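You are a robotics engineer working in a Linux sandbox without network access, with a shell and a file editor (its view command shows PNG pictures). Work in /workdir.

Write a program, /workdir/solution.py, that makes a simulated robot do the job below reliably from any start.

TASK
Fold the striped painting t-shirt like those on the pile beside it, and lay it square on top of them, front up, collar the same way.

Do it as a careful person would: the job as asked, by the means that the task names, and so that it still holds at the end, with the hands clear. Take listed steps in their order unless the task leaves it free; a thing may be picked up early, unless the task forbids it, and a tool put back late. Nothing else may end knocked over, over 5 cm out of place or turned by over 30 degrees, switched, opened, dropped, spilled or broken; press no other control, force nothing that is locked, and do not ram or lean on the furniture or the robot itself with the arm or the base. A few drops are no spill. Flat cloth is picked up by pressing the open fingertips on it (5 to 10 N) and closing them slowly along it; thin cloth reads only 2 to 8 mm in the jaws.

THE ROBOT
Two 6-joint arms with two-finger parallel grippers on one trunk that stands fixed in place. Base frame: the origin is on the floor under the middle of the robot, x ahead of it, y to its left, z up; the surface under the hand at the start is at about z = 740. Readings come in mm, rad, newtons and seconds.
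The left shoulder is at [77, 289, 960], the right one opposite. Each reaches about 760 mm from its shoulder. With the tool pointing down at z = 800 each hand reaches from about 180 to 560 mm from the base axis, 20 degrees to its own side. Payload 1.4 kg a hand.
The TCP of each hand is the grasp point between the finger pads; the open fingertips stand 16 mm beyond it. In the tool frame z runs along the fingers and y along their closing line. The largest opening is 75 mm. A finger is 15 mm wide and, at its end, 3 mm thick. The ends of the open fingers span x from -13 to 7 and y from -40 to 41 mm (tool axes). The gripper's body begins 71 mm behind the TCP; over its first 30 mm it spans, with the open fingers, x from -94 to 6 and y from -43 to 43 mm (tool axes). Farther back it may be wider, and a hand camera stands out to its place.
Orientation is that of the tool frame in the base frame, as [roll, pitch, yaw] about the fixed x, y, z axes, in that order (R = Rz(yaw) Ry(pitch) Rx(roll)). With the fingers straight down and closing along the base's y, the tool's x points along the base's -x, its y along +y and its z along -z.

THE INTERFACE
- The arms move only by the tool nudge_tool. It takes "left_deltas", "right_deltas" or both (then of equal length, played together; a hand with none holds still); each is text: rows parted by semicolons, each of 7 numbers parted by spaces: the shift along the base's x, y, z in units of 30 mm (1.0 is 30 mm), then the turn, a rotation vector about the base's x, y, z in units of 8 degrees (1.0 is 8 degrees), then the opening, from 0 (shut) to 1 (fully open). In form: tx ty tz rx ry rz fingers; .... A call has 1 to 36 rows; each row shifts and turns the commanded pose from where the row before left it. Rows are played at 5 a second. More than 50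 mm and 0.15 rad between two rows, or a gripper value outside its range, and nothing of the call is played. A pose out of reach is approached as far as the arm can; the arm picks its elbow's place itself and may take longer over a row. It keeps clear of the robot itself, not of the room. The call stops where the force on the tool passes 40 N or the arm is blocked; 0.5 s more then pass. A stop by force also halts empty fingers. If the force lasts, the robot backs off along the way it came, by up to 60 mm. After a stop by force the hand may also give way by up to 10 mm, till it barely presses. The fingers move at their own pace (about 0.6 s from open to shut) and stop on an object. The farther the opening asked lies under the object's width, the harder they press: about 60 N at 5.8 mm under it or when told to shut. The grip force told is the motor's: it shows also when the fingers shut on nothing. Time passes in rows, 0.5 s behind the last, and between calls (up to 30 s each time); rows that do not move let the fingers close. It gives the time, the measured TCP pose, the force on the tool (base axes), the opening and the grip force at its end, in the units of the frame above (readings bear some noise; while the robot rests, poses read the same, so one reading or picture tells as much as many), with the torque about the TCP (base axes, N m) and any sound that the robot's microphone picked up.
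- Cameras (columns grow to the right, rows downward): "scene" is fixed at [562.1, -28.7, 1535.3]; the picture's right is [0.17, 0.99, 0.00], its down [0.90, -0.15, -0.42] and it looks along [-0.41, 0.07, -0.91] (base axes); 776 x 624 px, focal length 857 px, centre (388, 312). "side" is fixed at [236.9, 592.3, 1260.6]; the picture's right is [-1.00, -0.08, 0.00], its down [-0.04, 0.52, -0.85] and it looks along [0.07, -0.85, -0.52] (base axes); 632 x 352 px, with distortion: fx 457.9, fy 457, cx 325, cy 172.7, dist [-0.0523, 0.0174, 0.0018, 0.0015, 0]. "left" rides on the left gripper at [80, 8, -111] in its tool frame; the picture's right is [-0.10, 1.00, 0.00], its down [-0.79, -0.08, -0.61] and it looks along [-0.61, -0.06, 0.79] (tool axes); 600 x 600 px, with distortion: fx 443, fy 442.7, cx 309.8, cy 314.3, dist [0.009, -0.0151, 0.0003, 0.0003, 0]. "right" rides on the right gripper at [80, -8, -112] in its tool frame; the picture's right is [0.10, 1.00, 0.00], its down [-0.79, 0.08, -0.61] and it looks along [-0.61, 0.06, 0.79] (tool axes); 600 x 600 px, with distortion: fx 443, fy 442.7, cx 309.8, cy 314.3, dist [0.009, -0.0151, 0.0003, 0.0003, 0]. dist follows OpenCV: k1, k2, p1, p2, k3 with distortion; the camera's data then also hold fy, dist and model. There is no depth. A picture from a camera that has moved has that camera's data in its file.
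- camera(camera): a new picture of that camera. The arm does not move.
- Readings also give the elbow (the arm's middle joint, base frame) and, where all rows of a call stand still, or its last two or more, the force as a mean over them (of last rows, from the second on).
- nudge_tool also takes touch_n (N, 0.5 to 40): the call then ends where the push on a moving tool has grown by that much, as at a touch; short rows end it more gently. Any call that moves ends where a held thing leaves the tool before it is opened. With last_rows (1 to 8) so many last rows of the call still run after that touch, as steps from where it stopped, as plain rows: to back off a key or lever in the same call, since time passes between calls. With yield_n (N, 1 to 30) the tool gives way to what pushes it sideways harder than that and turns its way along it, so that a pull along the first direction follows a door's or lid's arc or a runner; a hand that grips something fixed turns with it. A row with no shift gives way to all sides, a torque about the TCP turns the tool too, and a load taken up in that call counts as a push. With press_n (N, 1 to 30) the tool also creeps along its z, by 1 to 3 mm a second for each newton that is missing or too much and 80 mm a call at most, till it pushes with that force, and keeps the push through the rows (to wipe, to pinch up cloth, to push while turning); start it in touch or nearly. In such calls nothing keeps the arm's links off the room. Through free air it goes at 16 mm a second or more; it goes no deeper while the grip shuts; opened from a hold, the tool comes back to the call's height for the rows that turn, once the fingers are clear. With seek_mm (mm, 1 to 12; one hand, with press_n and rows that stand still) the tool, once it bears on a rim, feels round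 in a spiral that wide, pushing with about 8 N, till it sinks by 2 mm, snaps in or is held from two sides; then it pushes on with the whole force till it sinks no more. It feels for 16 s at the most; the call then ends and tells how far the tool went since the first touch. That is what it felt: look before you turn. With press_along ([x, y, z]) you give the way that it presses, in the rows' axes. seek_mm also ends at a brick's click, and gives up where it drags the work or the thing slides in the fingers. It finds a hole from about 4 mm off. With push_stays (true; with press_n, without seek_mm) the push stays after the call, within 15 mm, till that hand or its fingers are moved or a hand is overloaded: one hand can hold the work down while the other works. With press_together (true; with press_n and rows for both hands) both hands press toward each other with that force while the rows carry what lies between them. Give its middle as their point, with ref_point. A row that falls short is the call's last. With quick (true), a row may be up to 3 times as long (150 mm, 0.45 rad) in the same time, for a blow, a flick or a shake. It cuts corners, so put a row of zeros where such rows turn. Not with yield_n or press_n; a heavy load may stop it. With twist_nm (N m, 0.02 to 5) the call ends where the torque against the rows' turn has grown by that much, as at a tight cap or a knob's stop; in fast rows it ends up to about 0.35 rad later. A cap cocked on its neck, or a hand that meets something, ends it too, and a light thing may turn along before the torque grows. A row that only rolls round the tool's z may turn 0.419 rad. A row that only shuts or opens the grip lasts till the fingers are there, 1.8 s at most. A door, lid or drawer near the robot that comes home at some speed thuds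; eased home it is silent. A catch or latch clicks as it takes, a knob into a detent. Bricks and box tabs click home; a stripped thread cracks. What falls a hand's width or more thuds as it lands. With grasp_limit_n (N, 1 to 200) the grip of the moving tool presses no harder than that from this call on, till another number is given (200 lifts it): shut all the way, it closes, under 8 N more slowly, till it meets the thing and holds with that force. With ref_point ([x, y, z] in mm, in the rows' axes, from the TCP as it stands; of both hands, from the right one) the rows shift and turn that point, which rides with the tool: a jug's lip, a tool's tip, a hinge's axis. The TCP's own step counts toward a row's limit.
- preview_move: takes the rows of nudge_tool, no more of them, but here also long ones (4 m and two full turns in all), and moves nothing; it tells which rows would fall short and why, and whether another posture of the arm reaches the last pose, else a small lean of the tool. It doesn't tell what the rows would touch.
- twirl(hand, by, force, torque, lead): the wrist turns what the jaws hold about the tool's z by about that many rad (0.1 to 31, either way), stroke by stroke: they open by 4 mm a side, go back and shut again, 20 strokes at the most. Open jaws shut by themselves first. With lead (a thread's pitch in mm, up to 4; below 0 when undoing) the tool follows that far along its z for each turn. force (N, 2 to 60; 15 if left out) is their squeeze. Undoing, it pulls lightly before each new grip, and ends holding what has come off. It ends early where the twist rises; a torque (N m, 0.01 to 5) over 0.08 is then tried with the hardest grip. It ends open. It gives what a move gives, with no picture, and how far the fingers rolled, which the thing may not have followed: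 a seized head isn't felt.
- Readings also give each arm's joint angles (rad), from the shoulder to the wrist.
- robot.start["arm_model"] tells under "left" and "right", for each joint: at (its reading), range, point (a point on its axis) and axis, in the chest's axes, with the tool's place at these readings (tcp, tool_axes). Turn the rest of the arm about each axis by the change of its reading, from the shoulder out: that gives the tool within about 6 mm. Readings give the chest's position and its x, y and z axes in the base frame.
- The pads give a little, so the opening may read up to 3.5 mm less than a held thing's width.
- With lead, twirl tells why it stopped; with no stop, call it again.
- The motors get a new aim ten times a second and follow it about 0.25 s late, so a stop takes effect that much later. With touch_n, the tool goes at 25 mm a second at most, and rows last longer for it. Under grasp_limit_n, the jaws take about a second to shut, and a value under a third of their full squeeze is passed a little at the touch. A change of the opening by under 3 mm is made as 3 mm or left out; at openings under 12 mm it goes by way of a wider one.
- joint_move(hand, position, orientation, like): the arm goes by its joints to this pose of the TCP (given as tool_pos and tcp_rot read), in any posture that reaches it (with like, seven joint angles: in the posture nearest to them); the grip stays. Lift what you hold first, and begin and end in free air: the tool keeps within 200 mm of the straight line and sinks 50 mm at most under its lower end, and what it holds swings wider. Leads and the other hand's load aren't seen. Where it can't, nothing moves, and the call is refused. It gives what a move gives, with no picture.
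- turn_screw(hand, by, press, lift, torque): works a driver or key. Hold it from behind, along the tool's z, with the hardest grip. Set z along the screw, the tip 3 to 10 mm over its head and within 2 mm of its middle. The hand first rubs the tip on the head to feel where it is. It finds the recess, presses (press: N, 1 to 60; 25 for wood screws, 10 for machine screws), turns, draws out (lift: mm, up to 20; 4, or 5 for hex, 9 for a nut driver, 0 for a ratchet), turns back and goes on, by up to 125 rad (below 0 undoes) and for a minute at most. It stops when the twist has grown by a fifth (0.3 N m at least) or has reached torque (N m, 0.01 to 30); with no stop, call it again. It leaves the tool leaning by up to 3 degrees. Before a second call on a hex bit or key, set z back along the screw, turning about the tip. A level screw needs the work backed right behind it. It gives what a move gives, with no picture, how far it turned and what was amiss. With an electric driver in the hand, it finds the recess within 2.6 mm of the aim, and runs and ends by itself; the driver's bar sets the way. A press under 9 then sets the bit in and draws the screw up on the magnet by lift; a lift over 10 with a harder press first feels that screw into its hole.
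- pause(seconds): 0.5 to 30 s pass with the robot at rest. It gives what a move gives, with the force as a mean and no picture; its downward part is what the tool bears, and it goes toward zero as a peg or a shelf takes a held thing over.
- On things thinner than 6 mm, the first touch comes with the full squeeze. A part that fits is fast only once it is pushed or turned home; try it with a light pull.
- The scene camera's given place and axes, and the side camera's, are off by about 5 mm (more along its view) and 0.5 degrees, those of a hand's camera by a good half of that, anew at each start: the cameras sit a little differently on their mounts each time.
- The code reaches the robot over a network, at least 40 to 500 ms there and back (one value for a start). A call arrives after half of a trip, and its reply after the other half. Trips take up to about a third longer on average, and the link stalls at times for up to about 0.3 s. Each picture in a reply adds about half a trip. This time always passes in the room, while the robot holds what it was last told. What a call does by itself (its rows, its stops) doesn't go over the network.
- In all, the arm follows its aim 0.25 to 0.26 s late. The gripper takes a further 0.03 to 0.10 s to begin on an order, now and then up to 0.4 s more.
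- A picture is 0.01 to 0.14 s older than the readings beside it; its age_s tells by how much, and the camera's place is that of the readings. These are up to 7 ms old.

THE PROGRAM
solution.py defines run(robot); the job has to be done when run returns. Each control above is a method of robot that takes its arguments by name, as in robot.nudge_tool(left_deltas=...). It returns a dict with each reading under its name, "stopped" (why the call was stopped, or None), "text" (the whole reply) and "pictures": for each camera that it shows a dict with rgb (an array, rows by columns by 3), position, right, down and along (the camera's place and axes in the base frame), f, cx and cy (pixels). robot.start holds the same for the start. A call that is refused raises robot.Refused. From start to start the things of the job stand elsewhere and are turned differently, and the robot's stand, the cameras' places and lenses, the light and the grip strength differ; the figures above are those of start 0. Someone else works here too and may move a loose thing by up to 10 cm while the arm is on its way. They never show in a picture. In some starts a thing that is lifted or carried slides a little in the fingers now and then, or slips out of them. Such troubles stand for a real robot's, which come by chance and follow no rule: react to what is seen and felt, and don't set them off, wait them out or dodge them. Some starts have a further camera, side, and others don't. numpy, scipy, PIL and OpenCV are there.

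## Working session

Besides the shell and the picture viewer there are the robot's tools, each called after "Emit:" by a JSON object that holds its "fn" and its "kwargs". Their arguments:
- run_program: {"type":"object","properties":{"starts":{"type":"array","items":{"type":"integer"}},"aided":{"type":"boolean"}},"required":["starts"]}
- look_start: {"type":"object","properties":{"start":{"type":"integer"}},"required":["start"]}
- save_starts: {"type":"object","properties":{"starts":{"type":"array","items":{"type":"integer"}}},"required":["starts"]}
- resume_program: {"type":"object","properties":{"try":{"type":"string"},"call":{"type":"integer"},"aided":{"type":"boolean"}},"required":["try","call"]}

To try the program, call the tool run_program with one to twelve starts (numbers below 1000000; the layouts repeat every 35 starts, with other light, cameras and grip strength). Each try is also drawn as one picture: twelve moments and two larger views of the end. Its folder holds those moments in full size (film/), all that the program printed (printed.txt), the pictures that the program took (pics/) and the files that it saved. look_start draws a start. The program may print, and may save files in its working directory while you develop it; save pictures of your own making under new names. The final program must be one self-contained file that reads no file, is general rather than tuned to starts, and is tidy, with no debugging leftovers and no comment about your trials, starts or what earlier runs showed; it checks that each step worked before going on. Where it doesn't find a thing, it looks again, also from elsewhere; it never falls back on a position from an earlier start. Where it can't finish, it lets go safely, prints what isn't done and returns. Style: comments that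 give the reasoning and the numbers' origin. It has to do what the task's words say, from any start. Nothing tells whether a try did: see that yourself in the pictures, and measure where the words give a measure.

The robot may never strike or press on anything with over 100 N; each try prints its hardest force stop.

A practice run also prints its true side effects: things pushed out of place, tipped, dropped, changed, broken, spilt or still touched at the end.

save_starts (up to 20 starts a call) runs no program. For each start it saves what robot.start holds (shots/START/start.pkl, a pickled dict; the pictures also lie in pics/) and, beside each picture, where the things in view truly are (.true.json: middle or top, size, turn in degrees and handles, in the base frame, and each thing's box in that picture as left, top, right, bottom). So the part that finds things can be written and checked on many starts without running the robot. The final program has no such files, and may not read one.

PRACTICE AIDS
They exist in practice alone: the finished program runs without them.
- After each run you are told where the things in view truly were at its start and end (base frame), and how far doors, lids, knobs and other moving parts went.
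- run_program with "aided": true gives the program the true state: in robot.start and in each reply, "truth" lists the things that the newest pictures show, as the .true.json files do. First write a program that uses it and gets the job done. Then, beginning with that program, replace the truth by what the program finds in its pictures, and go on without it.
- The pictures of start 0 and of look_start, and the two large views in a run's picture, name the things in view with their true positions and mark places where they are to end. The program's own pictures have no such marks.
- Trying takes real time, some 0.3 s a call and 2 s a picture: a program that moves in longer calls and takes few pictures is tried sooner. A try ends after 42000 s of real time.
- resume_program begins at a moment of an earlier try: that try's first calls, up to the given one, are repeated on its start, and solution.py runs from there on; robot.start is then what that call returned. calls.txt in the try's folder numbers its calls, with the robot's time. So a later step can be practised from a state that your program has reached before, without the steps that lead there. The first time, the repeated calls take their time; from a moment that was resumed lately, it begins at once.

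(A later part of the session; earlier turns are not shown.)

View /tmp/b.png

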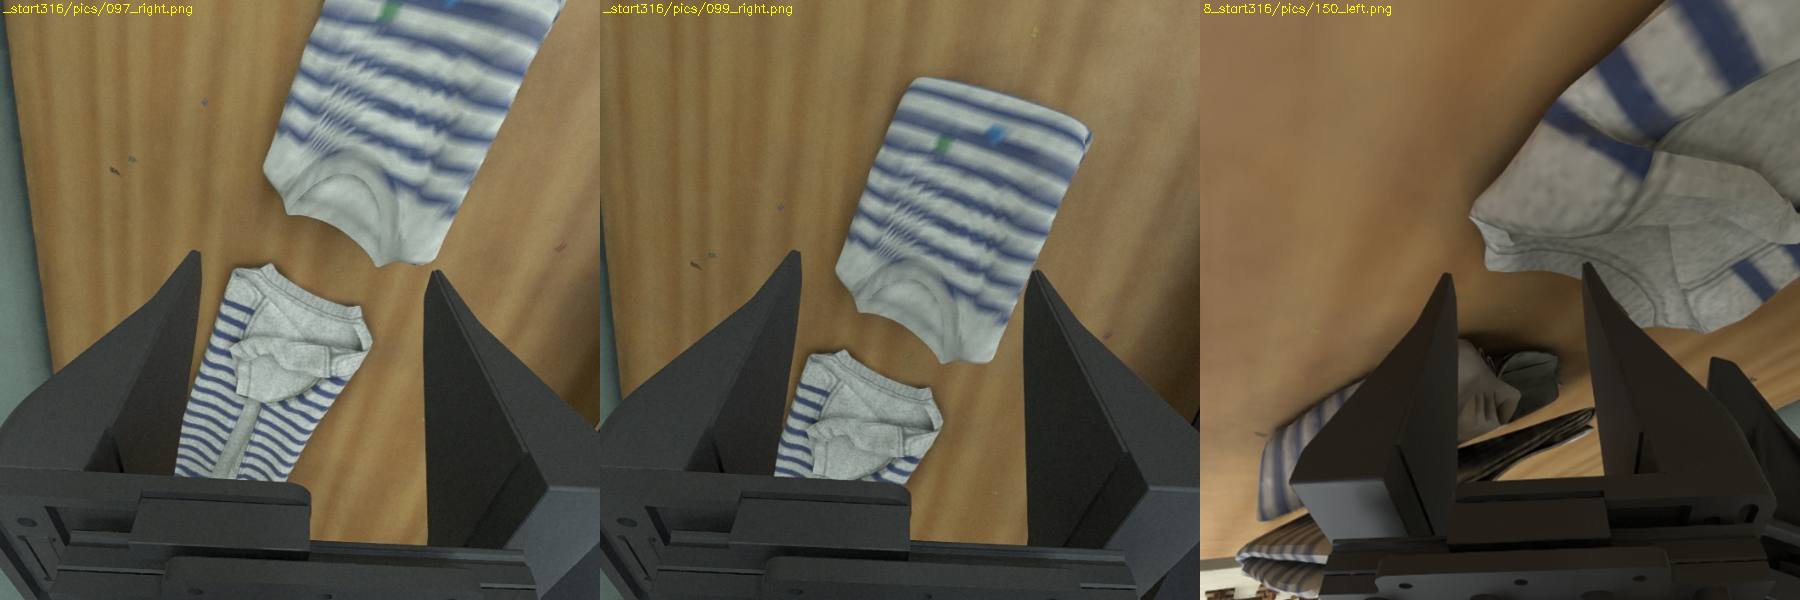

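```bash
cd /workdir && ls dev | tr '\n' ' ' && ls runs | tail -15 && cat dev/a4.py
```

```text
a3.py a3_012.py a3_013.py a3_014.py a3_015.py a3_016.py a4.py a4_023.py a4_024.py an2.py an3.py an4.py an5.py an6.py an7.py an8.py an9.py b2.py base.py blank.png build.sh build3.sh build4.sh crop.py dry.py dry3.py e1.py e2.py e3.py e4.py e5.py e6.py e7.py e8.py e9.py endpic.py endpic2.py f1.py f10.py f11.py f12.py f13.py f14.py f2.py f3.py f4.py f5.py f6.py f7.py f8.py f9.py final_v1.py fitcol.py fitcol2.py fitk.py g1.py g2.py g3.py h10.py h11.py h12.py h13.py h14.py h15.py h2.py h3.py h4.py h5.py h6.py h7.py h8.py h9.py handerr.py handerr2.py k2.py kin.py ld.py m1.png m2.png mont.py ortho.py picat.py reach.py s3.py s3_012.py s3_013.py s3_014.py s3_015.py s3_016.py s4.py strip.py survey.py tpl.png tv3.py zreg.py 027_start284
027_start287
027_start302
028_start184
028_start209
028_start233
028_start238
028_start241
028_start281
028_start284
028_start287
028_start302
028_start305
028_start316
028_start320
"""Fold a t-shirt like those on the pile beside it, and lay it square on top of them.

1. The hand cameras find the flat shirt and the pile. The shirt's outline, seen in several
   postures, also tells how far each hand truly is from its readings.
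2. Both hands lift the shirt by one fold line and lay it down face down, that side folded in.
3. They fold the other side in, which leaves a strip as wide as the pile.
4. Cloth stays square only between two hands, and the left one does not reach the pile. So
   the pile is slid in line with the strip.
5. The strip is drawn on to the pile by its shoulders and folded in half there. A finished
   packet would crumple where it is pinched, and leave its lowest layers behind.
6. The pile is slid back to where it stood.
"""
import contextlib
import re

import cv2
import numpy as np
from scipy.linalg import block_diag
from scipy.spatial.transform import Rotation
import os, time, pickle                                                                 #DEV
np.set_printoptions(suppress=True, precision=1, linewidth=200)                          #DEV
SID = int(os.getcwd().split('start')[-1].split('_')[0]) if 'start' in os.getcwd() else -1   #DEV
def log(*a):                                                                            #DEV
    with open('log.txt', 'a') as f: print(*a, file=f)                                   #DEV

# Units: mm, degrees and newtons. Whatever comes in pairs is in the order left, right.
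HANDS = ("left", "right")
LEFT, RIGHT, BOTH = 0, 1, slice(None)
TABLE = 740.0       # height of the table top, from the robot's description
TIP = 16.0          # the fingertips stand this far beyond the TCP
OPEN = 75.0         # largest opening of the jaws, as described
CALL_ROWS = 36      # most rows of one call
UP = np.array([0.0, 0.0, 1.0])


class Trouble(Exception):
    """A step did not work out; the message says what is wrong."""


def heading(angle):
    """Level unit vector at this angle from the base's x axis."""
    return np.array([np.cos(np.radians(angle)), np.sin(np.radians(angle))])


def angle_of(vector):
    """The reverse of heading."""
    return np.degrees(np.arctan2(vector[..., 1], vector[..., 0]))


def at(xy, z):
    """Level points lifted to the height z."""
    xy = np.asarray(xy, float)[..., :2]
    return np.concatenate([xy, np.broadcast_to(z, xy.shape[:-1])[..., None]], -1)


def dot(a, b):
    return (a * b).sum(-1, keepdims=True)


def unit(vector):
    return vector / np.sqrt(dot(vector, vector))


def spin(vector):
    """Rotation matrices for an array of rotation vectors (rad)."""
    matrices = Rotation.from_rotvec(np.reshape(vector, (-1, 3))).as_matrix()
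    return matrices.reshape(np.shape(vector) + (3,))


# --------------------------------------------------------------------------------------
# A model of the arms, to choose hand orientations that reach and that keep clear
# --------------------------------------------------------------------------------------

# The state of a hand is a row of ten numbers: the fingertips' place, three angles, the gap
# of the jaws and the force that it exerts. With yaw, pitch and roll at 0 the fingers point
# down and close along y. Pitch swings them forward, roll then swings them to the left.
XYZ, ANGLES, GAP, PUSH = slice(0, 3), slice(3, 6), 6, slice(7, 10)
FINGERS_DOWN = np.diag([-1.0, 1.0, -1.0])

BASES = np.array([[60.0, 300.0, 960.0], [60.0, -300.0, 960.0]])   # on the first joints' axes
UPPER_ARM, FOREARM = 264.0, 252.2
STIFFNESS = np.array([75, 70, 70, 20, 20, 10.0])  # N m/rad, measured by pressing on the table

# Balls (x, y, z, radius; tool axes) round the fingers, the gripper's body and its camera,
# from the robot's description. The radii up the arm are judged from pictures.
TOOL_BALLS = np.array([
    [-3, 0, 8, 22], [-15, 0, -25, 30], [-10, 28, -50, 22], [-10, -28, -50, 22],
    [-12, 22, -85, 24], [-12, -22, -85, 24], [-76, 22, -85, 24], [-76, -22, -85, 24],
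    [-44, 0, -125, 34], [35, 0, -125, 10], [86, 0, -118, 24]], float)
RADII = np.r_[TOOL_BALLS[:, 3], 38, 36, 44, 38, 36, 40, 56, 47, 42]
FINGER_BALLS, HAND_BALLS = 4, 14         # so many of them make the fingers, and the whole hand
STAND_FRONT, STAND_TOP = 155.0, 850.0    # edge of the platform that carries the arms


def tool_axes(angles):
    """Rotation matrices of the tool for an array of (yaw, pitch, roll)."""
    yaw, pitch, roll = np.reshape(angles, (-1, 3)).T
    turned = Rotation.from_euler("yxz", np.c_[-pitch, roll, yaw], degrees=True).as_matrix()
    return (turned @ FINGERS_DOWN).reshape(np.shape(angles) + (3,))


def posture(tcp, axes):
    """Inverse kinematics of both arms: a point on each joint's axis, those axes, and how
    far the joints stay inside their ranges (rad). Lengths and ranges are those of
    robot.start["arm_model"]."""
    x, z = axes[..., 0], axes[..., 2]
    wrist = tcp - 166 * z - 44 * x
    out = unit((wrist - BASES) * [1, 1, 0])
    across = np.cross(UP, out)
    link = unit(z - dot(z, across) * across)
    wrist_axis = np.cross(link, across)
    shoulder, fore = BASES + 20 * out, wrist - 74 * link

    def tilt(vector):
        return np.arctan2(dot(vector, out), vector[..., 2:])

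    span = np.sqrt(dot(fore - shoulder, fore - shoulder))
    cosine = (UPPER_ARM ** 2 + span ** 2 - FOREARM ** 2) / (2 * UPPER_ARM * span)
    q2 = tilt(fore - shoulder) - np.arccos(np.clip(cosine, -1, 1))
    elbow = shoulder + UPPER_ARM * (np.sin(q2) * out + np.cos(q2) * UP)
    q3 = (tilt(fore - elbow) - q2 + 1.243) % (2 * np.pi) - 1
    q4 = (tilt(link) - q2 - q3 + np.pi) % (2 * np.pi) - np.pi
    q5 = np.arcsin(dot(z, across))
    q6 = np.arctan2(dot(np.cross(wrist_axis, x), z), -dot(wrist_axis, x))
    slack = np.concatenate([2.0 - q2, q2 + 1.5, 2.85 - q3, 1.54 - abs(q4), 1.5 - abs(q5),
                            2.06 - abs(q6), (505 - span) / 100], -1)
    points = np.stack([BASES + 0 * out, shoulder, elbow, fore, wrist, wrist], -2)
    return points, np.stack([UP + 0 * out, across, across, across, wrist_axis, z], -2), slack


def levers_of(tcp, axes):
    """The joints' axes, and how far the TCP moves (mm/rad) as each of them turns."""
    points, joint_axes, _ = posture(tcp, axes)
    return joint_axes, np.cross(joint_axes, tcp[..., None, :] - points)


# Each joint stands a little off its reading. The TCP is still read well in front of its own
# shoulder, and the worse the more the posture differs from this one.
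HOME_LEVERS = levers_of(np.array([[430.0, 280, 850], [430.0, -280, 850]]),
                        np.array([FINGERS_DOWN] * 2))[1]


class Arms:
    """Plays paths of both hands, given as true fingertip places."""

    def __init__(self, robot):
        self.robot = robot
        self.reading = robot.start
        # What the readings miss, for each hand: six joint offsets (rad), a shift in base
        # axes, and a shift of the camera on its mount. They are found from pictures.
        self.errors = np.zeros((2, 12))
        self.holding = False
        self.resume(self.widths())

    def measured(self):
        """TCPs and tool axes as the motors tell them."""
        tcp = np.array([self.reading[hand + "_tool_pos"] for hand in HANDS], float)
        angles = [self.reading[hand + "_tcp_rot"] for hand in HANDS]
        return tcp, Rotation.from_euler("xyz", angles).as_matrix()

    def widths(self):
        return np.array([self.reading[hand + "_width"] for hand in HANDS])

    def misreading(self, joint_axes, levers):
        """True less read turn and TCP. Pictures tell little of a plain shift in height."""
        offsets = self.errors[:, :6, None]
        shift = (offsets * (levers - HOME_LEVERS)).sum(-2) + at(self.errors[:, 6:9], 0)
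        return (offsets * joint_axes).sum(-2), shift

    def pose(self):
        """True fingertip places and tool axes."""
        tcp, axes = self.measured()
        turn, shift = self.misreading(*levers_of(tcp, axes))
        axes = spin(turn) @ axes
        return tcp + shift + TIP * axes[..., 2], axes

    def resume(self, gaps):
        """Go on from where the hands are, as the robot does at the start and after a stop."""
        self.sent = self.measured()
        tips, axes = self.pose()
        pitch, roll, yaw = Rotation.from_matrix(axes @ FINGERS_DOWN).as_euler("yxz", degrees=True).T
        self.state = np.c_[tips, yaw, -pitch, roll, np.clip(gaps, 0, OPEN), 0 * tips]

    def command(self, states):
        """The poses to ask for. The joints are springs, so a push is made by
        asking for the pose that they will give way from under just that force."""
        axes = tool_axes(states[..., ANGLES])
        tcp = states[..., XYZ] - TIP * axes[..., 2]
        joint_axes, levers = levers_of(tcp, axes)
        turn, shift = self.misreading(joint_axes, levers)
        tip_levers = levers + np.cross(joint_axes, TIP * axes[..., None, :, 2])
        give = dot(tip_levers / 1000, states[..., None, PUSH]) / STIFFNESS[:, None]
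        return (tcp - shift + (give * levers).sum(-2),
                spin((give * joint_axes).sum(-2) - turn) @ axes)

    def clearances(self, states):
        """Room left at the joint limits (0.01 rad), and to the platform, the table and the
        other arm (mm)."""
        tcp, axes = self.command(states)
        points, joint_axes, slack = posture(tcp, axes)
        shoulder, elbow, fore, wrist = (points[..., k, :] for k in (1, 2, 3, 4))
        bulge = np.cross(unit(fore - elbow), joint_axes[..., 1, :])   # the forearm is bowed
        links = [wrist, wrist + 66 * joint_axes[..., 4, :], fore]
        links += [fore + k * ((elbow - fore) / 4 + 15 * bulge) for k in (1, 2, 3)]
        links += [elbow + k * (shoulder - elbow) / 4 for k in (0, 1, 2)]
        tool = tcp[..., None, :] + TOOL_BALLS[:, :3] @ np.swapaxes(axes, -1, -2)
        balls = np.concatenate([tool, np.stack(links, -2)], -2)
        apart = balls[..., LEFT, :, None, :] - balls[..., RIGHT, None, :, :]
        between = (np.sqrt((apart ** 2).sum(-1)) - RADII[:, None] - RADII).min(-1)
        hand, body = balls[..., :HAND_BALLS, :], TOOL_BALLS[FINGER_BALLS:]
        ahead, above = hand[..., 0] - STAND_FRONT, hand[..., 2] - STAND_TOP
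        stand = np.where((ahead > 0) & (above > 0), np.hypot(ahead, above),
                         np.maximum(ahead, above)) - RADII[:HAND_BALLS]
        upward = tool_axes(states[..., ANGLES])[..., 2, :]
        table = states[..., 2:3] - TABLE + upward @ (body[:, :3] - TIP * UP).T - body[:, 3]
        flat = states.shape[:-2] + (-1,)
        return 100 * slack.reshape(flat), stand.reshape(flat), table.reshape(flat), between

    def ease(self, path, tied=True, spare=0):
        """Turn the hands along a path as little and as smoothly as reach and clearance
        allow (Gauss-Newton). A tied path goes on from the present state; one that is not
        is turned all alike."""
        count = len(path)
        # Open or pressing fingers near the table keep their yaw, and above all their roll.
        low = (path[..., 2] < TABLE + 20) & (path[..., GAP] > 0) | (path[..., PUSH] @ UP < 0)
        weights = np.where(low[..., None], [10.0, 1.0, 400.0], 1.0)
        steps = (np.eye(count) - np.eye(count, k=-1))[0 if tied else 1:]
        stay = np.diag(weights.ravel()) + np.kron(steps.T @ steps, np.eye(6)) * (6 if tied else 1e4)
        probes = np.r_[np.zeros((1, 6)), np.eye(6) / 2].reshape(7, 1, 2, 3)

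        def shortfalls(changes, parting):
            trial = np.repeat(path[None], len(changes), 0)
            trial[..., ANGLES] += changes
            # The margins cover the centimetre by which the soft arms miss their aim.
            margins = (8, 12 + spare, 14, 16 + spare)
            rooms = zip(self.clearances(trial), margins, (14, 7, 7, parting))
            return np.concatenate([weight * np.maximum(margin - room, 0)
                                   for room, margin, weight in rooms], -1)

        change = np.zeros(count * 6)
        # Reach comes first: the arms are parted only once both have a sensible posture.
        for parting in (0, 0, 0, 0.5, 1, 2) + (4,) * 14:
            lack = shortfalls(change.reshape(count, 2, 3) + probes, parting)
            slope = (2 * (lack[1:] - lack[0])).transpose(1, 0, 2)
            normal = stay + block_diag(*(slope @ slope.transpose(0, 2, 1)))
            step = np.linalg.solve(normal, stay @ change + (slope @ lack[0, ..., None]).ravel())
            trials = change - np.outer([1, 0.5, 0.2, 0.05], np.clip(step, -15, 15))
            costs = (shortfalls(trials.reshape(-1, count, 2, 3), parting) ** 2).sum((1, 2))
            change = trials[np.argmin(costs + (trials @ stay * trials).sum(1))]
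        eased = path.copy()
        eased[..., ANGLES] += change.reshape(count, 2, 3)
        return eased

    def plan(self, goals):
        """States, one for each row, from the present one through the goals. A row turns by
        8 degrees at most."""
        path = [self.state]
        for goal, step, rows in goals:
            way = np.nan_to_num(goal - path[-1])
            rows = max(rows, np.linalg.norm(way[:, XYZ], axis=1).max() / step,
                       np.linalg.norm(way[:, ANGLES], axis=1).max() / 8)
            rows = int(np.ceil(rows))
            path += list(path[-1] + way * np.linspace(1 / rows, 1, rows)[:, None, None])
        return np.array(path[1:])

    def rows_for(self, path, split=True):
        """A path as rows of nudge_tool (row, hand, 7 numbers), and each row's place in it."""
        rows, places = [], []
        tcp, axes = self.sent
        for place, (goal_tcp, goal_axes) in enumerate(zip(*self.command(path))):
            shift = goal_tcp - tcp
            turn = Rotation.from_matrix(goal_axes @ np.swapaxes(axes, 1, 2)).as_rotvec()
            # A row may be 50 mm and 0.15 rad long; its units are 30 mm and 8 degrees.
            parts = 1 + split * int(max(np.linalg.norm(shift, axis=1).max() / 49.5,
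                                        np.linalg.norm(turn, axis=1).max() / 0.148))
            rows += [np.c_[shift / 30 / parts, np.degrees(turn) / 8 / parts,
                           np.clip(path[place, :, GAP] / OPEN, 0, 1)]] * parts
            places += [place] * parts
            tcp, axes = goal_tcp, goal_axes
        return np.array(rows), places

    def objection(self, path):
        """Whether a path would fall short. Where room is tight, the robot's preview decides."""
        _, stand, _, between = self.clearances(path)
        if min(stand.min(), between.min()) > 40:
            return False
        # The preview takes long rows, but no more of them than a move does.
        sparse, _ = self.rows_for(path[::-1 - len(path) // CALL_ROWS][::-1], split=False)
        text = self.robot.preview_move(**as_text(sparse))["text"]
        if "fall short" in text: log('   PREVIEW', text[:300])                           #DEV
        return "fall short" in text

    def move(self, *goals, tag=''):
        """Go through the goals. Each time the robot finds the way too tight, beforehand or
        on the way, the rest is eased again with more room to spare."""
        path, spare = self.plan(goals), 0
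        for _ in range(7):
            eased = self.ease(path, spare=spare)
            if spare < 20 and self.objection(eased):
                spare += 11
                continue
            rooms = [r.min(-1) for r in self.clearances(eased)]; self.tag = tag          #DEV
            bad = any(r.min() < m for r, m in zip(rooms, (2, 3, 5, 8)))                  #DEV
            log('!!' if bad else '..', tag, 'slack/stand/table/gap', np.array([r.min() for r in rooms]).round(), 'spare', spare, 'of', len(path), 'end', eased[-1][:, :6].round().ravel())  #DEV
            cut = self.play(eased)
            if cut is None:
                return
            path = eased[min(cut + 1, len(path) - 1):]
            if "would meet" in self.reading["text"]:
                spare += 11
                if spare > 45:
                    break
        raise Trouble("a place is out of reach")

    def play(self, path):
        """Play a path. A row that falls short, or cloth that gives way between closing
        fingers, ends a call without harm: then the place where it ended is returned."""
        rows, places = self.rows_for(path)
        for first in range(0, len(rows), CALL_ROWS):
            t0 = time.time()                                                             #DEV
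            self.reading = self.robot.nudge_tool(**as_text(rows[first:first + CALL_ROWS]))
            r = self.reading; ex = [l for l in r['text'].split('\n') if l and not l.startswith(('time_s', 'left_', 'right_', 'chest', 'left joints', 'right joints', 'stops so', 'truth'))]  #DEV
            log('[%s] rows %d t=%.1f real %.0f' % (self.tag, len(rows[first:first + 36]), r['time_s'], time.time() - t0), 'STOPPED ' + r['stopped'] if r['stopped'] else '', ex or '')   #DEV
            stopped = self.reading["stopped"] or ""
            end = re.search(r"(?:stopped in|out of reach.*?) row (\d+)",
                            stopped + self.reading["text"])
            if stopped or end:
                cut = places[min(first + int(end[1]), len(rows)) - 1] if end else 0
                self.resume(path[cut, :, GAP])
                log('     CUT', cut, 'tips', self.pose()[0].ravel(), 'w', self.widths())   #DEV
                if stopped and "left the tool" not in stopped:
                    raise Trouble("a move was stopped: " + stopped)
                if not stopped and path[cut, :, PUSH].any():      # the push is still asked for
                    self.sent, self.state = self.command(path[cut]), path[cut]
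            else:
                cut = None
            # Jaws that have lost the cloth read 0.0.
            if self.holding and self.widths().min() < 0.4:
                self.resume(0 * self.widths())
                raise Trouble("the shirt slipped out of the fingers")
            if cut is not None:
                return cut
        self.sent, self.state = self.command(path[-1]), path[-1]
        log('     off', (self.pose()[0] - self.state[:, XYZ]).ravel(), 'F', r['left_contact_force'], r['right_contact_force'], 'w', self.widths())   #DEV
        return None


def as_text(rows):
    """Rows as the arguments of nudge_tool."""
    return {hand + "_deltas": ";".join(" ".join("%.4f" % x for x in row) for row in rows[:, k])
            for k, hand in enumerate(HANDS)}


def aim(tip=None, yaw=None, pitch=None, roll=None, gap=None, push=None, hand=BOTH,
        step=45.0, rows=1):
    """A goal for Arms.move. What is left out stays as it is. Step is the longest way of
    one row (0.2 s), and rows is the least number of them."""
    goal = np.full((2, 10), np.nan)
    for column, value in zip((XYZ, 3, 4, 5, GAP, PUSH), (tip, yaw, pitch, roll, gap, push)):
        if value is not None:
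            goal[hand, column] = value
    return goal, step, rows
```

```bash
cd /workdir && sed -n 1,420p dev/f14.py
```

```text
DRY = globals().get('DRY', False); LIGHT = True                                         #DEV
NTOP, TRUTH = [0], {}                                                                   #DEV
def note(reply):                                                                        #DEV
    for t in reply.get('truth') or []:                                                  #DEV
        if isinstance(t, dict): TRUTH[t['name'] + ('' if 'corners' in t else ' up' if t['centre'][2] > 760 else ' low')] = t   #DEV
    return reply                                                                        #DEV
def truth(tag):                                                                         #DEV
    for n, t in sorted(TRUTH.items()):                                                  #DEV
        if 'shirt' in n: log('    TRUTH', tag, n[-4:], *[np.array(t[k]).ravel().round() for k in ('centre', 'yaw', 'tilt', 'own_corners', 'neck', 'top_z') if k in t])   #DEV
    TRUTH.clear()                                                                       #DEV
def pics(arms, *cs):                                                                    #DEV
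    if LIGHT: return                                                                    #DEV
    for c in cs:                                                                        #DEV
        try: note(arms.robot.camera(camera=c))                                          #DEV
        except arms.robot.Refused: pass                                                 #DEV
def savetop(arms, views, z, name, region=None):                                         #DEV
    W = np.array([v.from_above(cv2.erode(np.float32(v.marks != 0), disc(3)) + .002, arms.errors, z) for v in views])   #DEV
    W = W / np.array([1 + (np.linalg.norm(GRID - v.camera(arms.errors)[0][:2], axis=2) / 200) ** 6 for v in views])   #DEV
    im = (np.array([v.from_above(v.rgb, arms.errors, z) for v in views]) * W[..., None]).sum(0) / (W.sum(0)[..., None] + 1e-12)   #DEV
    im = cv2.resize(np.uint8(np.clip(im, 0, 255)), None, fx=2, fy=2, interpolation=cv2.INTER_CUBIC)   #DEV
    if region is not None: cv2.drawContours(im, [2 * c for c in cv2.findContours(region, 0, 1)[0]], -1, (0, 255, 0), 1)   #DEV
    NTOP[0] += 1; cv2.imwrite('top%02d_%s.png' % (NTOP[0], name), im[::-1, ::-1, ::-1])   #DEV
    pickle.dump((arms.errors, [(v.hand, v.tcp, v.axes) for v in views]), open('top%02d.pkl' % NTOP[0], 'wb'))   #DEV
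FAKE = {}                                                                               #DEV
# --------------------------------------------------------------------------------------
# Looking
# --------------------------------------------------------------------------------------

def pair(middle, z, angle, span):
    """Places for both hands, the left one on the side that the angle points to."""
    return at(middle + np.outer([0.5, -0.5], span * heading(angle)), z)


def snap(arms, hands=(LEFT, RIGHT)):
    """A new view from each of these hands."""
    pictures = [arms.robot.camera(camera=HANDS[k])["pictures"][HANDS[k]] for k in hands]
    return [View(k, picture, *arms.measured(), arms.widths()[k])
            for k, picture in zip(hands, pictures)]


def look(arms, middle, angle, span, gaps):
    """Views from both sides of a place, from 260 mm up, where the two cameras together
    cover a whole shirt. The fingers hide a part of each, and another part with another gap."""
    tips, views = pair(middle, TABLE + 260, angle + 90, span), []
    for gap in gaps:
        arms.move(aim(tips, np.add([-90, 90], angle), 0, 0, gap, 0), tag='look')
        views += snap(arms)
    return views


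def look_down(arms, places):
    """Views from the right hand alone, the only one that reaches over the pile. At this
    height it does not reach beyond x = 400."""
    arms.move(aim([360, 240, 1000], -45, 0, 0, hand=LEFT), tag='aside')
    views = []
    for x, y in places:
        arms.move(aim([min(x, 400), y, 1045], 90, -20, 0, OPEN, hand=RIGHT), tag='see pile')
        views += snap(arms, [RIGHT])
    return views


def find_shirt(arms):
    """The flat shirt's pose, and the views that show it. Its outline also calibrates the
    hands, so it is seen in postures like those of the work: each hand once far out."""
    for middle in ([410, 30], [410, 130], [380, -80]):
        views = look(arms, middle, 0, 410, [OPEN])
        pose = search(table_map(views, arms.errors, TABLE + 2), SHIRT, range(-180, 180, 6))
        arms.move(aim([[540, 210, 880], [350, 60, 900]], [-45, 30], [15, 20], 0), tag='cal')
        views += snap(arms)
        arms.move(aim([[400, 190, 950], [400, -130, 950]], [-20, 20], 0, 0),
                  aim([[390, 10, 900], [520, -130, 880]], [-45, 45], [25, 15], 0), tag='cal')
        views += snap(arms)
        if DRY: return TRUE.copy(), views                                               #DEV
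        # The second fit starts near the answer, and so is not led off by other edges.
        pose, errors = fit_shirt(views, *fit_shirt(views, pose, arms.errors))
        seen, alike = agreement(table_map(views, errors, TABLE + 2), filled(placed(SHIRT, pose)))
        log('    SHIRT', pose, 'agree %.2f %.2f' % (seen, alike), np.degrees(errors[:, :6]).ravel()); truth('shirt')   #DEV
        if seen > 0.5 and alike > 0.88:
            arms.errors = errors
            savetop(arms, views, TABLE + 2, 'cal', filled(placed(SHIRT, pose)))          #DEV
            return pose, views
    raise Trouble("no shirt lies flat on the table")


def find_pile(arms, shirt, expected=None):
    """The pile as (x, y, angle of its collar, length, width). Shirt is the region of the map
    to leave out, or None once it lies on the pile. The pile is looked for where it is
    expected, then ever farther round."""
    tours = [[(370, -300), (370, -470)], [(300, -570), (400, -390), (400, -180)]]
    z, size = PILE_RIM, np.array([228.0, 188.0])      # half the shirt's length, by 188
    if expected is not None:
        tours.insert(0, expected[:2] + [(20, 0), (20, -70)])
        size = expected[3:]
    if shirt is None:
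        # With the new shirt on top the outline is widest higher up, and looks a little larger.
        z, size, shirt = PILE_TOP, size + [8, 20], np.zeros(GRID.shape[:2], np.uint8)
    views = []
    for tour in tours:
        views += look_down(arms, tour)
        if DRY: return FAKE['pile'].copy()                                              #DEV
        marks = table_map(views, arms.errors, z) * (1 - cv2.dilate(shirt, disc(9)))
        pose = search(marks, FOLDED * size, range(0, 180, 6))
        # The outline is nearly the same all four ways round, but the collar's end is plain.
        ways = pose[2] + np.arange(4) * 90
        end = [(68, -55), (90, -55), (90, 55), (68, 55)]
        blue = np.array([striped(views, arms.errors, z, placed(end, np.r_[pose[:2], way]))
                         for way in ways])
        way = (ways[(blue - np.roll(blue, 2)).argmin()] + 180) % 360 - 180
        pose = search(marks, FOLDED * size, way + np.arange(-12, 13, 4))
        pile = fit_pile(views, arms.errors, np.r_[pose, size], z)
        seen, alike = agreement(marks, filled(placed(FOLDED * pile[3:], pile)))
        log('    PILE', pile, 'meant', expected, 'agree %.2f %.2f stripes' % (seen, alike), (blue * 1000).round()); truth('pile'); savetop(arms, views, z + 10, 'pile', filled(placed(FOLDED * pile[3:], pile)))   #DEV
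        if seen > 0.55 and alike > 0.75:
            return pile if expected is None else np.r_[pile[:3], expected[3:]]
    raise Trouble("the pile is not to be seen on the right")


def survey(arms, frame, pile):
    """The shape of the partly folded shirt, which was laid down at the frame."""
    for shift in ([0, 0], [-30, -70], [-30, 70]):
        views = look(arms, placed((-135, 145), frame) + shift, frame[2], 470, [0, OPEN])
        marks = table_map(views, arms.errors, TABLE + 7)
        marks[filled(placed(FOLDED * (pile[3:] + 24), pile)) > 0] = -1
        region = cloth_region(marks, placed((-70, 170), frame))
        if DRY: region = filled(placed(np.array(FAKE['shape'], float), frame))           #DEV
        seen, _ = agreement(marks, region)
        pics(arms, 'scene', 'side'); savetop(arms, views, TABLE + 10, 'shape', region); log('    seen %.2f area %.0f' % (seen, region.sum() * CELL ** 2)); truth('shape')   #DEV
        if DRY: seen = 1                                                                 #DEV
        # Even as a strip it covers more than 400 by 150 mm, and it keeps its length of 445.
        if seen > 0.9 and region.sum() * CELL ** 2 > 400 * 150:
            shape = Shape(region, frame[2])
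            s = shape; log('    SHAPE angle %.1f' % s.angle, 'ends', s.ends, 'corners', s.corners(0).ravel(), s.corners(1).ravel(), 'widths', s.widths())   #DEV
            if abs(np.ptp(shape.ends) - 445) < 45:
                return shape
    raise Trouble("the shirt does not lie as it should")


def find_hem(arms, pile, expected):
    """The far corner of the dragged strip's hem, in the pile's axes. Only the right hand
    sees it, past the cloth that it holds. Unless bare table shows beside the corner, the
    corner is hidden, and what is expected of it is returned."""
    views = snap(arms, [RIGHT])
    marks = table_map(views, arms.errors, TABLE + 7)
    region = cloth_region(marks, placed(expected + [-40, 45], pile))
    savetop(arms, views, TABLE + 7, 'hem', region); truth('hem')                         #DEV
    along, across = local(GRID[region > 0], pile).T
    end = along[abs(across + 45) < 30].max(initial=0)
    far = across[abs(along - end + 35) < 15].min(initial=0)
    beside = marks[filled(placed([(end - back, far - out) for back, out in
                                  ((20, 5), (50, 5), (50, 15), (20, 15))], pile)) > 0]
    log('    HEM end %.0f expected %.0f swing %.0f beside %.2f' % (end, expected[0], far - expected[1], beside.mean()))   #DEV
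    seen = abs(end - expected[0]) < 50 and beside.sum() < -0.7 * beside.size
    return np.array([end, far]) if seen else expected


# --------------------------------------------------------------------------------------
# Handling cloth
# --------------------------------------------------------------------------------------

def pinch(arms, spots, angles, gap, force, via, check, shift=0, least=1.5):
    """Both hands press on the cloth at the spots and close, moving by the shift as they do.
    Check gets the views from just above and returns the spots, corrected; so does this. A
    grip thinner than least has too few layers, and is tried again, wider and harder."""
    shift = shift + np.zeros((2, 2))
    stages = ((spots, TABLE + 36, 0), (spots, TABLE, force), (spots + shift, TABLE, force))
    states = np.array([aim(at(xy, z), *angles, gap, -push * UP)[0] for xy, z, push in stages])
    angles = arms.ease(states, tied=False)[1, :, ANGLES]
    log('    pinch', spots.ravel(), angles.ravel())                                      #DEV
    # A pitched finger stands on an edge of its end, and a pressing arm draws in by 5 mm.
    lean = np.sin(np.radians(angles[:, 1]))
    z = TABLE + 1 + np.maximum(7 * lean, -16 * lean)
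    lead = (5 - 14 * np.maximum(lean, 0))[:, None] * unit(spots - BASES[:, :2])
    arms.move(via, aim(at(spots + lead, z + 36), *angles.T, gap), tag='hover')
    spots = check(snap(arms))
    hands, ends = np.array([LEFT, RIGHT]), spots + shift
    for more in (0, 2, 4):
        xy, low = (spots + lead)[hands], z[hands]
        again = [aim(at(xy, low + 2), push=0, hand=hands, rows=2),
                 aim(at(xy, low + 12), gap=gap + 3 * more, hand=hands, rows=3)] if more else []
        # The push is asked for only after a slow touch: a fast one peaks at over 40 N.
        arms.move(*again, aim(at(xy, low + 12), *angles[hands].T, hand=hands),
                  aim(at(xy, low), push=-UP, hand=hands, rows=3),
                  aim(push=-(force + more) * UP, hand=hands, rows=4), aim(),
                  aim(at((ends + lead)[hands], low), gap=0, hand=hands, rows=6), aim(), tag='pinch')
        pics(arms, 'left', 'right'); log('    GRIP', arms.widths(), 'lag', (spots + shift - arms.pose()[0][:, :2]).ravel())   #DEV
        # Friction may have held a hand back from where it was to close.
        ends = ends + 1.3 * np.clip(spots + shift - arms.pose()[0][:, :2], -15, 15)
        hands = np.flatnonzero(arms.widths() < least)
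        if not len(hands):
            break
    if arms.widths().min() < 1:
        raise Trouble("the fingers got no hold of the shirt")
    arms.holding = True
    return spots


def pinch_edge(arms, shape, near, inward, angles, force, via, depth=12, extra=0, least=1.5):
    """A grip on the very edge, which leaves no curl: one finger stands on the table outside
    it and sweeps it against the other, which stays on the cloth. For that the hand goes
    inward by nearly half its gap, and by the extra that it lags. Returns the grips."""
    gap, sweep = 44, 18
    inward = inward + np.zeros((2, 2))
    spots = np.array([shape.edge(*line) for line in zip(near, inward)]) + depth * inward
    log('    edge moved', ((spots - near) * inward).sum(1) - depth)                       #DEV

    def check(views):
        log('    HOVER agree %.2f %.2f' % agreement(table_map(views, arms.errors, TABLE + 5), shape.region))   #DEV
        if DRY: return spots                                                             #DEV
        if agreement(table_map(views, arms.errors, TABLE + 5), shape.region)[1] < 0.75:
            raise Trouble("the shirt has been moved")
        return spots

    shift = (sweep + np.reshape(extra, (-1, 1))) * inward
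    return pinch(arms, spots, angles, gap, force, via, check, shift, least) + sweep * inward


def release(arms, sweep=(0, 0)):
    """Open a little, so that the fingers miss the table, slip off the cloth and rise."""
    arms.holding = False
    pics(arms, 'scene', 'left', 'right')                                                 #DEV
    tips = arms.state[:, XYZ] + at(sweep, 0)
    arms.move(aim(gap=28), aim(tips, step=14), aim(tips + 70 * UP), tag='release')


def let_go(arms):
    """From anywhere: set down what is held, open, and rise clear of the things. Whatever
    stops one of these moves, the others are still tried."""
    tips = arms.state[:, XYZ] + 8 * UP
    if arms.holding:
        tips[:, 2] = np.minimum(tips[:, 2], PILE_TOP + 40)
    arms.holding = False
    lifted = at(tips, np.maximum(tips[:, 2], PILE_TOP + 100))
    for goal in (aim(tips, push=0, step=25, rows=2), aim(gap=40, rows=2), aim(lifted, step=25)):
        with contextlib.suppress(Trouble, arms.robot.Refused):
            arms.move(goal, tag='let go')


def slide_shirt(arms, pose, shift, inner):
    """Draw the flat shirt along under the open fingers, held as near the hem as the table
    allows. Friction holds the soft arms back by a twentieth of the way."""
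    lines = [placed([(a, side) for a in range(28, 300, 4)], pose) for side in (135, -135)]
    spots = np.array([line[np.argmax(line[:, 0] + shift[0] > inner)] for line in lines])
    ends, low = spots + 1.05 * shift, TABLE + 7
    log('    SLIDE', shift, spots.ravel())                                               #DEV
    arms.move(aim(at(spots + [40, 0], 860), [-10, 10], -20, 0, 50), aim(at(spots, low + 20)),
              aim(at(spots, low), push=-5 * UP, rows=3), aim(), aim(at(ends, low), step=10), aim(),
              aim(at(ends, low + 20), push=0, rows=3), aim(at(ends + [70, 0], 880)), tag='slide')
    if DRY: TRUE[:2] += shift                                                            #DEV


def lay_down(length, drag):
    """(way, height) of the hands that lay a hanging cloth flat. It hangs as a chain whose
    pull is the friction (0.5) of the part that lies, and is dragged a little to stay taut."""
    part = np.array([0.06, 0.15, 0.26, 0.38, 0.5, 0.66])
    pull, hanging = 0.5 * part * length, (1 - part) * length
    way = part * length + pull * np.arcsinh(hanging / pull) + drag * np.minimum(1, 2 * part)
    return zip(way, np.hypot(hanging, pull) - pull)


def trail(length, lift):
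    """How far the end of a dragged strip trails the hands that hold it at the lift. It
    hangs as that chain does, with a friction of 0.6; its stiffness adds 32 mm."""
    hanging = np.arange(50, length - 5)
    pull = 0.6 * (length - hanging)
    return np.interp(lift, np.hypot(hanging, pull) - pull,
                     length - hanging + pull * np.arcsinh(hanging / pull)) + 32


# --------------------------------------------------------------------------------------
# Moving the pile
# --------------------------------------------------------------------------------------

TURN_Y = -205.0       # the pile is turned here, as far right as the left hand reaches it
# The fingertips push on the lower shirt, which bears the rest: at half its height, and
# 11 mm inside its outline, since the rounded edge gives no hold.
PILE_FOOT, PILE_INSET = TABLE + 11, 11.0


def skim(arms, legs):
    """Go close above the table, in legs of one or more goals. The arms sag by anything up to
    a centimetre, while the tips have only 6 mm each way between digging into the table and
    riding over the lower shirt. So each leg is raised by what the readings show the last
    one to lack. Returns how far a further one would be raised."""
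    lift = np.zeros((2, 10))
    for goals in legs:
        arms.move(*[(goal + lift, step, rows) for goal, step, rows in goals], tag='skim')
        log('    SKIM want', goals[-1][0][:, 2], 'lift', lift[:, 2], 'tips', arms.pose()[0].ravel())    #DEV
        lack = np.nan_to_num(goals[-1][0][:, 2] - arms.pose()[0][:, 2])
        lift[:, 2] = np.clip(lift[:, 2] + lack, -8, 14)
    return lift[:, 2]


def push_pile(arms, pile, goal):
    """The right hand pushes the pile sideways with both fingers, whose tips lead. Their
    face is 7 mm from the TCP."""
    way = np.sign(goal[1] - pile[1])

    def spot(pose, room, z, **more):
        tip = placed((3, -way * (pile[4] / 2 - PILE_INSET + 7 + room)), pose)
        return aim(at(tip, z), pose[2] - 90 * way, hand=RIGHT, **more)

    arms.move(spot(pile, 45, 900, pitch=0, roll=0, gap=OPEN), spot(pile, 40, 810, pitch=-15),
              spot(pile, 40, PILE_FOOT + 5, rows=3), tag='to push')
    poses = np.linspace(pile, goal, 2 + int(abs(goal[1] - pile[1]) / 50))
    lift = skim(arms, [[spot(pile, 20, PILE_FOOT + 5, step=10)]]
                + [[spot(pose, 0, PILE_FOOT, step=18)] for pose in poses])[RIGHT]
    arms.move(spot(goal, 35, PILE_FOOT + lift + 12, step=20), spot(goal, 45, 880), tag='pushed')
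    FAKE['pile'] = np.array(goal)                                                        #DEV


def carry_pile(arms, poses, squeeze):
    """Both hands clamp the pile by its sides and slide it through the poses. The left wrist
    cannot turn the upright side of its fingers to the pile. Their other sides slope by 30
    degrees, so that hand leans further than that, for its tips to lead. As the pile turns,
    it leans a little more, which keeps its wrist off the right arm."""
    def sides(pose, room, z, squeeze=0, **more):
        left, right = pose[4] / 2 - PILE_INSET + room + np.array([3, 7])
        push = np.outer([-squeeze, squeeze], at(heading(pose[2] + 90), 0))
        return aim(at(placed([(0, left), (0, -right)], pose), z),
                   pose[2] - np.array([172, 90]), [0, -12], [40 + pose[2] / 30, 0], [0, OPEN],
                   push, **more)

    first, last = poses[0], poses[-1]
    # A pose every 6 degrees keeps the hands on their circle round the pile's middle.
    between = [a + (b - a) * part for a, b in zip(poses, poses[1:])
               for part in np.linspace(0, 1, 2 + int(abs(b - a)[2] / 6))[1:]]
    arms.move(sides(first, 52, 900), sides(first, 38, 810), sides(first, 38, PILE_FOOT + 5, rows=3),
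              tag='to clamp')
    # Under the squeeze the left hand is apt to ride up and the right one to sag.
    foot = PILE_FOOT + np.array([-2, 1])
    closing = [[sides(first, 19, PILE_FOOT + 5, step=10)], [sides(first, 0, foot, step=10)],
               [sides(first, 0, foot, squeeze, rows=3)]]
    sliding = [[sides(pose, 0, foot, squeeze, step=14) for pose in leg]
               for leg in np.array_split(between, 1 + len(between) // 6)]
    foot = foot + skim(arms, closing + sliding)
    # The pile's friction holds the soft arms back; the readings tell by how much.
    lag = at(arms.state[:, XYZ] - arms.pose()[0], 0)
    arms.move(aim(arms.state[:, XYZ] + lag, rows=2), aim(), tag='lag')
    pics(arms, 'scene', 'side'); truth('turned')                                         #DEV
    arms.move(sides(last, 0, foot, rows=3), sides(last, 34, foot + 3, step=12),
              sides(last, 42, 810), sides(last, 52, 890), tag='unclamp')
    FAKE['pile'] = np.array(last)                                                        #DEV


# --------------------------------------------------------------------------------------
# The job
# --------------------------------------------------------------------------------------

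class Job:
    """The steps in their order. Each looks for itself, so that it can be tried again."""

    def __init__(self, robot):
        self.arms = Arms(robot)
        self.pile = None      # where the pile was last seen
        self.home = None      # where it stood before it was moved
        self.frame = None     # where the first fold is laid: (x, y) at the collar, and angle
        self.strip = None     # the shirt's shape with both sides folded in
        self.region = None    # the map's cells that it takes, while it lies beside the pile
        self.inner = None     # the least x at which fingers press on the table
        self.squeeze = 4.0    # the force of the next clamp on the pile

    def attempt(self, step, tries=3):
        """Try a step till it works, letting go after each failure. A picture that lacks
        what is measured in it is such a failure too."""
        for _ in range(tries):
            try:
                return step()
            except (Trouble, self.arms.robot.Refused, ValueError, IndexError) as trouble:
                log('TROUBLE', step.__name__, repr(trouble)); pics(self.arms, 'scene', 'side', 'left', 'right')   #DEV
                reason = str(trouble)
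                let_go(self.arms)
        raise Trouble(reason)

    def grips(self, pose):
        """Two points of the right fold line, each 33 mm from its end: cloth that hangs farther
        beyond a grip curls under. The fold comes to lie a few millimetres outside them."""
        return placed([(33, 4 - self.pile[4] / 2), (398, 11 - self.pile[4] / 2)], pose)

    def place_shirt(self):
        """Find both things, and slide the shirt till the hands reach its right fold line."""
        for _ in range(3):
            pose, views = find_shirt(self.arms)
            self.pile = find_pile(self.arms, filled(placed(SHIRT, pose)), self.pile)
            pile = placed(FOLDED * self.pile[3:], self.pile)
            if self.frame is None:
                # The table is taken to end 45 mm short of the nearest thing on it. The near
                # sleeve will reach 300 mm from the fold. Below x = 218 a hand would meet the
                # platform. The fold is laid askew, which brings its collar nearer.
                edge = min(placed(SHIRT, pose)[:, 0].min(), pile[:, 0].min()) - 45
                self.inner = max(218, edge + 20)
                self.frame = np.array([max(537, edge + 315), -12, -13])
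            shifts = np.moveaxis(np.mgrid[-140:141:4, -140:141:4], 0, -1).reshape(-1, 2)
            near, far = (grip + shifts - BASES[RIGHT, :2] for grip in self.grips(pose))
            room = placed(SHIRT, pose)[:, 1].min() + shifts[:, 1] - pile[:, 1].max()
            # The right hand presses well up to 578 mm out. The left wrist must stay 80 mm
            # short of the right arm's plane, where that elbow is, and within its own reach.
            beyond = dot(near, heading(angle_of(far) + 90).T)[:, 0]
            near_x, near_y = (near + BASES[RIGHT, :2]).T
            lack = np.maximum([np.hypot(*far.T) - 578, 3 * (80 - beyond), -160 - near_y,
                               5 * (self.inner - near_x), 5 * (15 - room)], 0)
            # Cloth follows well toward the hem; sideways it is more apt to ruck.
            shift = shifts[((lack ** 2).sum(0) + shifts ** 2 @ [0.02, 0.4]).argmin()]
            log('    PLACE', shift, 'lack', lack[:, (shifts == shift).all(1)].ravel())   #DEV
            if np.hypot(*shift) < 28:       # so little the hands make up for by leaning
                return pose, views
            slide_shirt(self.arms, pose, shift, self.inner)
        raise Trouble("the shirt stays out of reach")

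    def fold_first_side(self):
        """Lift the shirt by its right fold line, turn it a quarter, and lay it down away
        from the robot. It then lies face down, collar to the right, that side folded in."""
        arms = self.arms
        pose, views = self.place_shirt()

        def check(close_views):
            if DRY: return self.grips(pose)                                              #DEV
            found, errors = fit_shirt(views + close_views, pose, arms.errors)
            marks = table_map(close_views, errors, TABLE + 2)
            log('    HOVER', found, 'agree %.2f %.2f' % agreement(marks, filled(placed(SHIRT, found))))   #DEV
            if agreement(marks, filled(placed(SHIRT, found)))[1] < 0.8:
```

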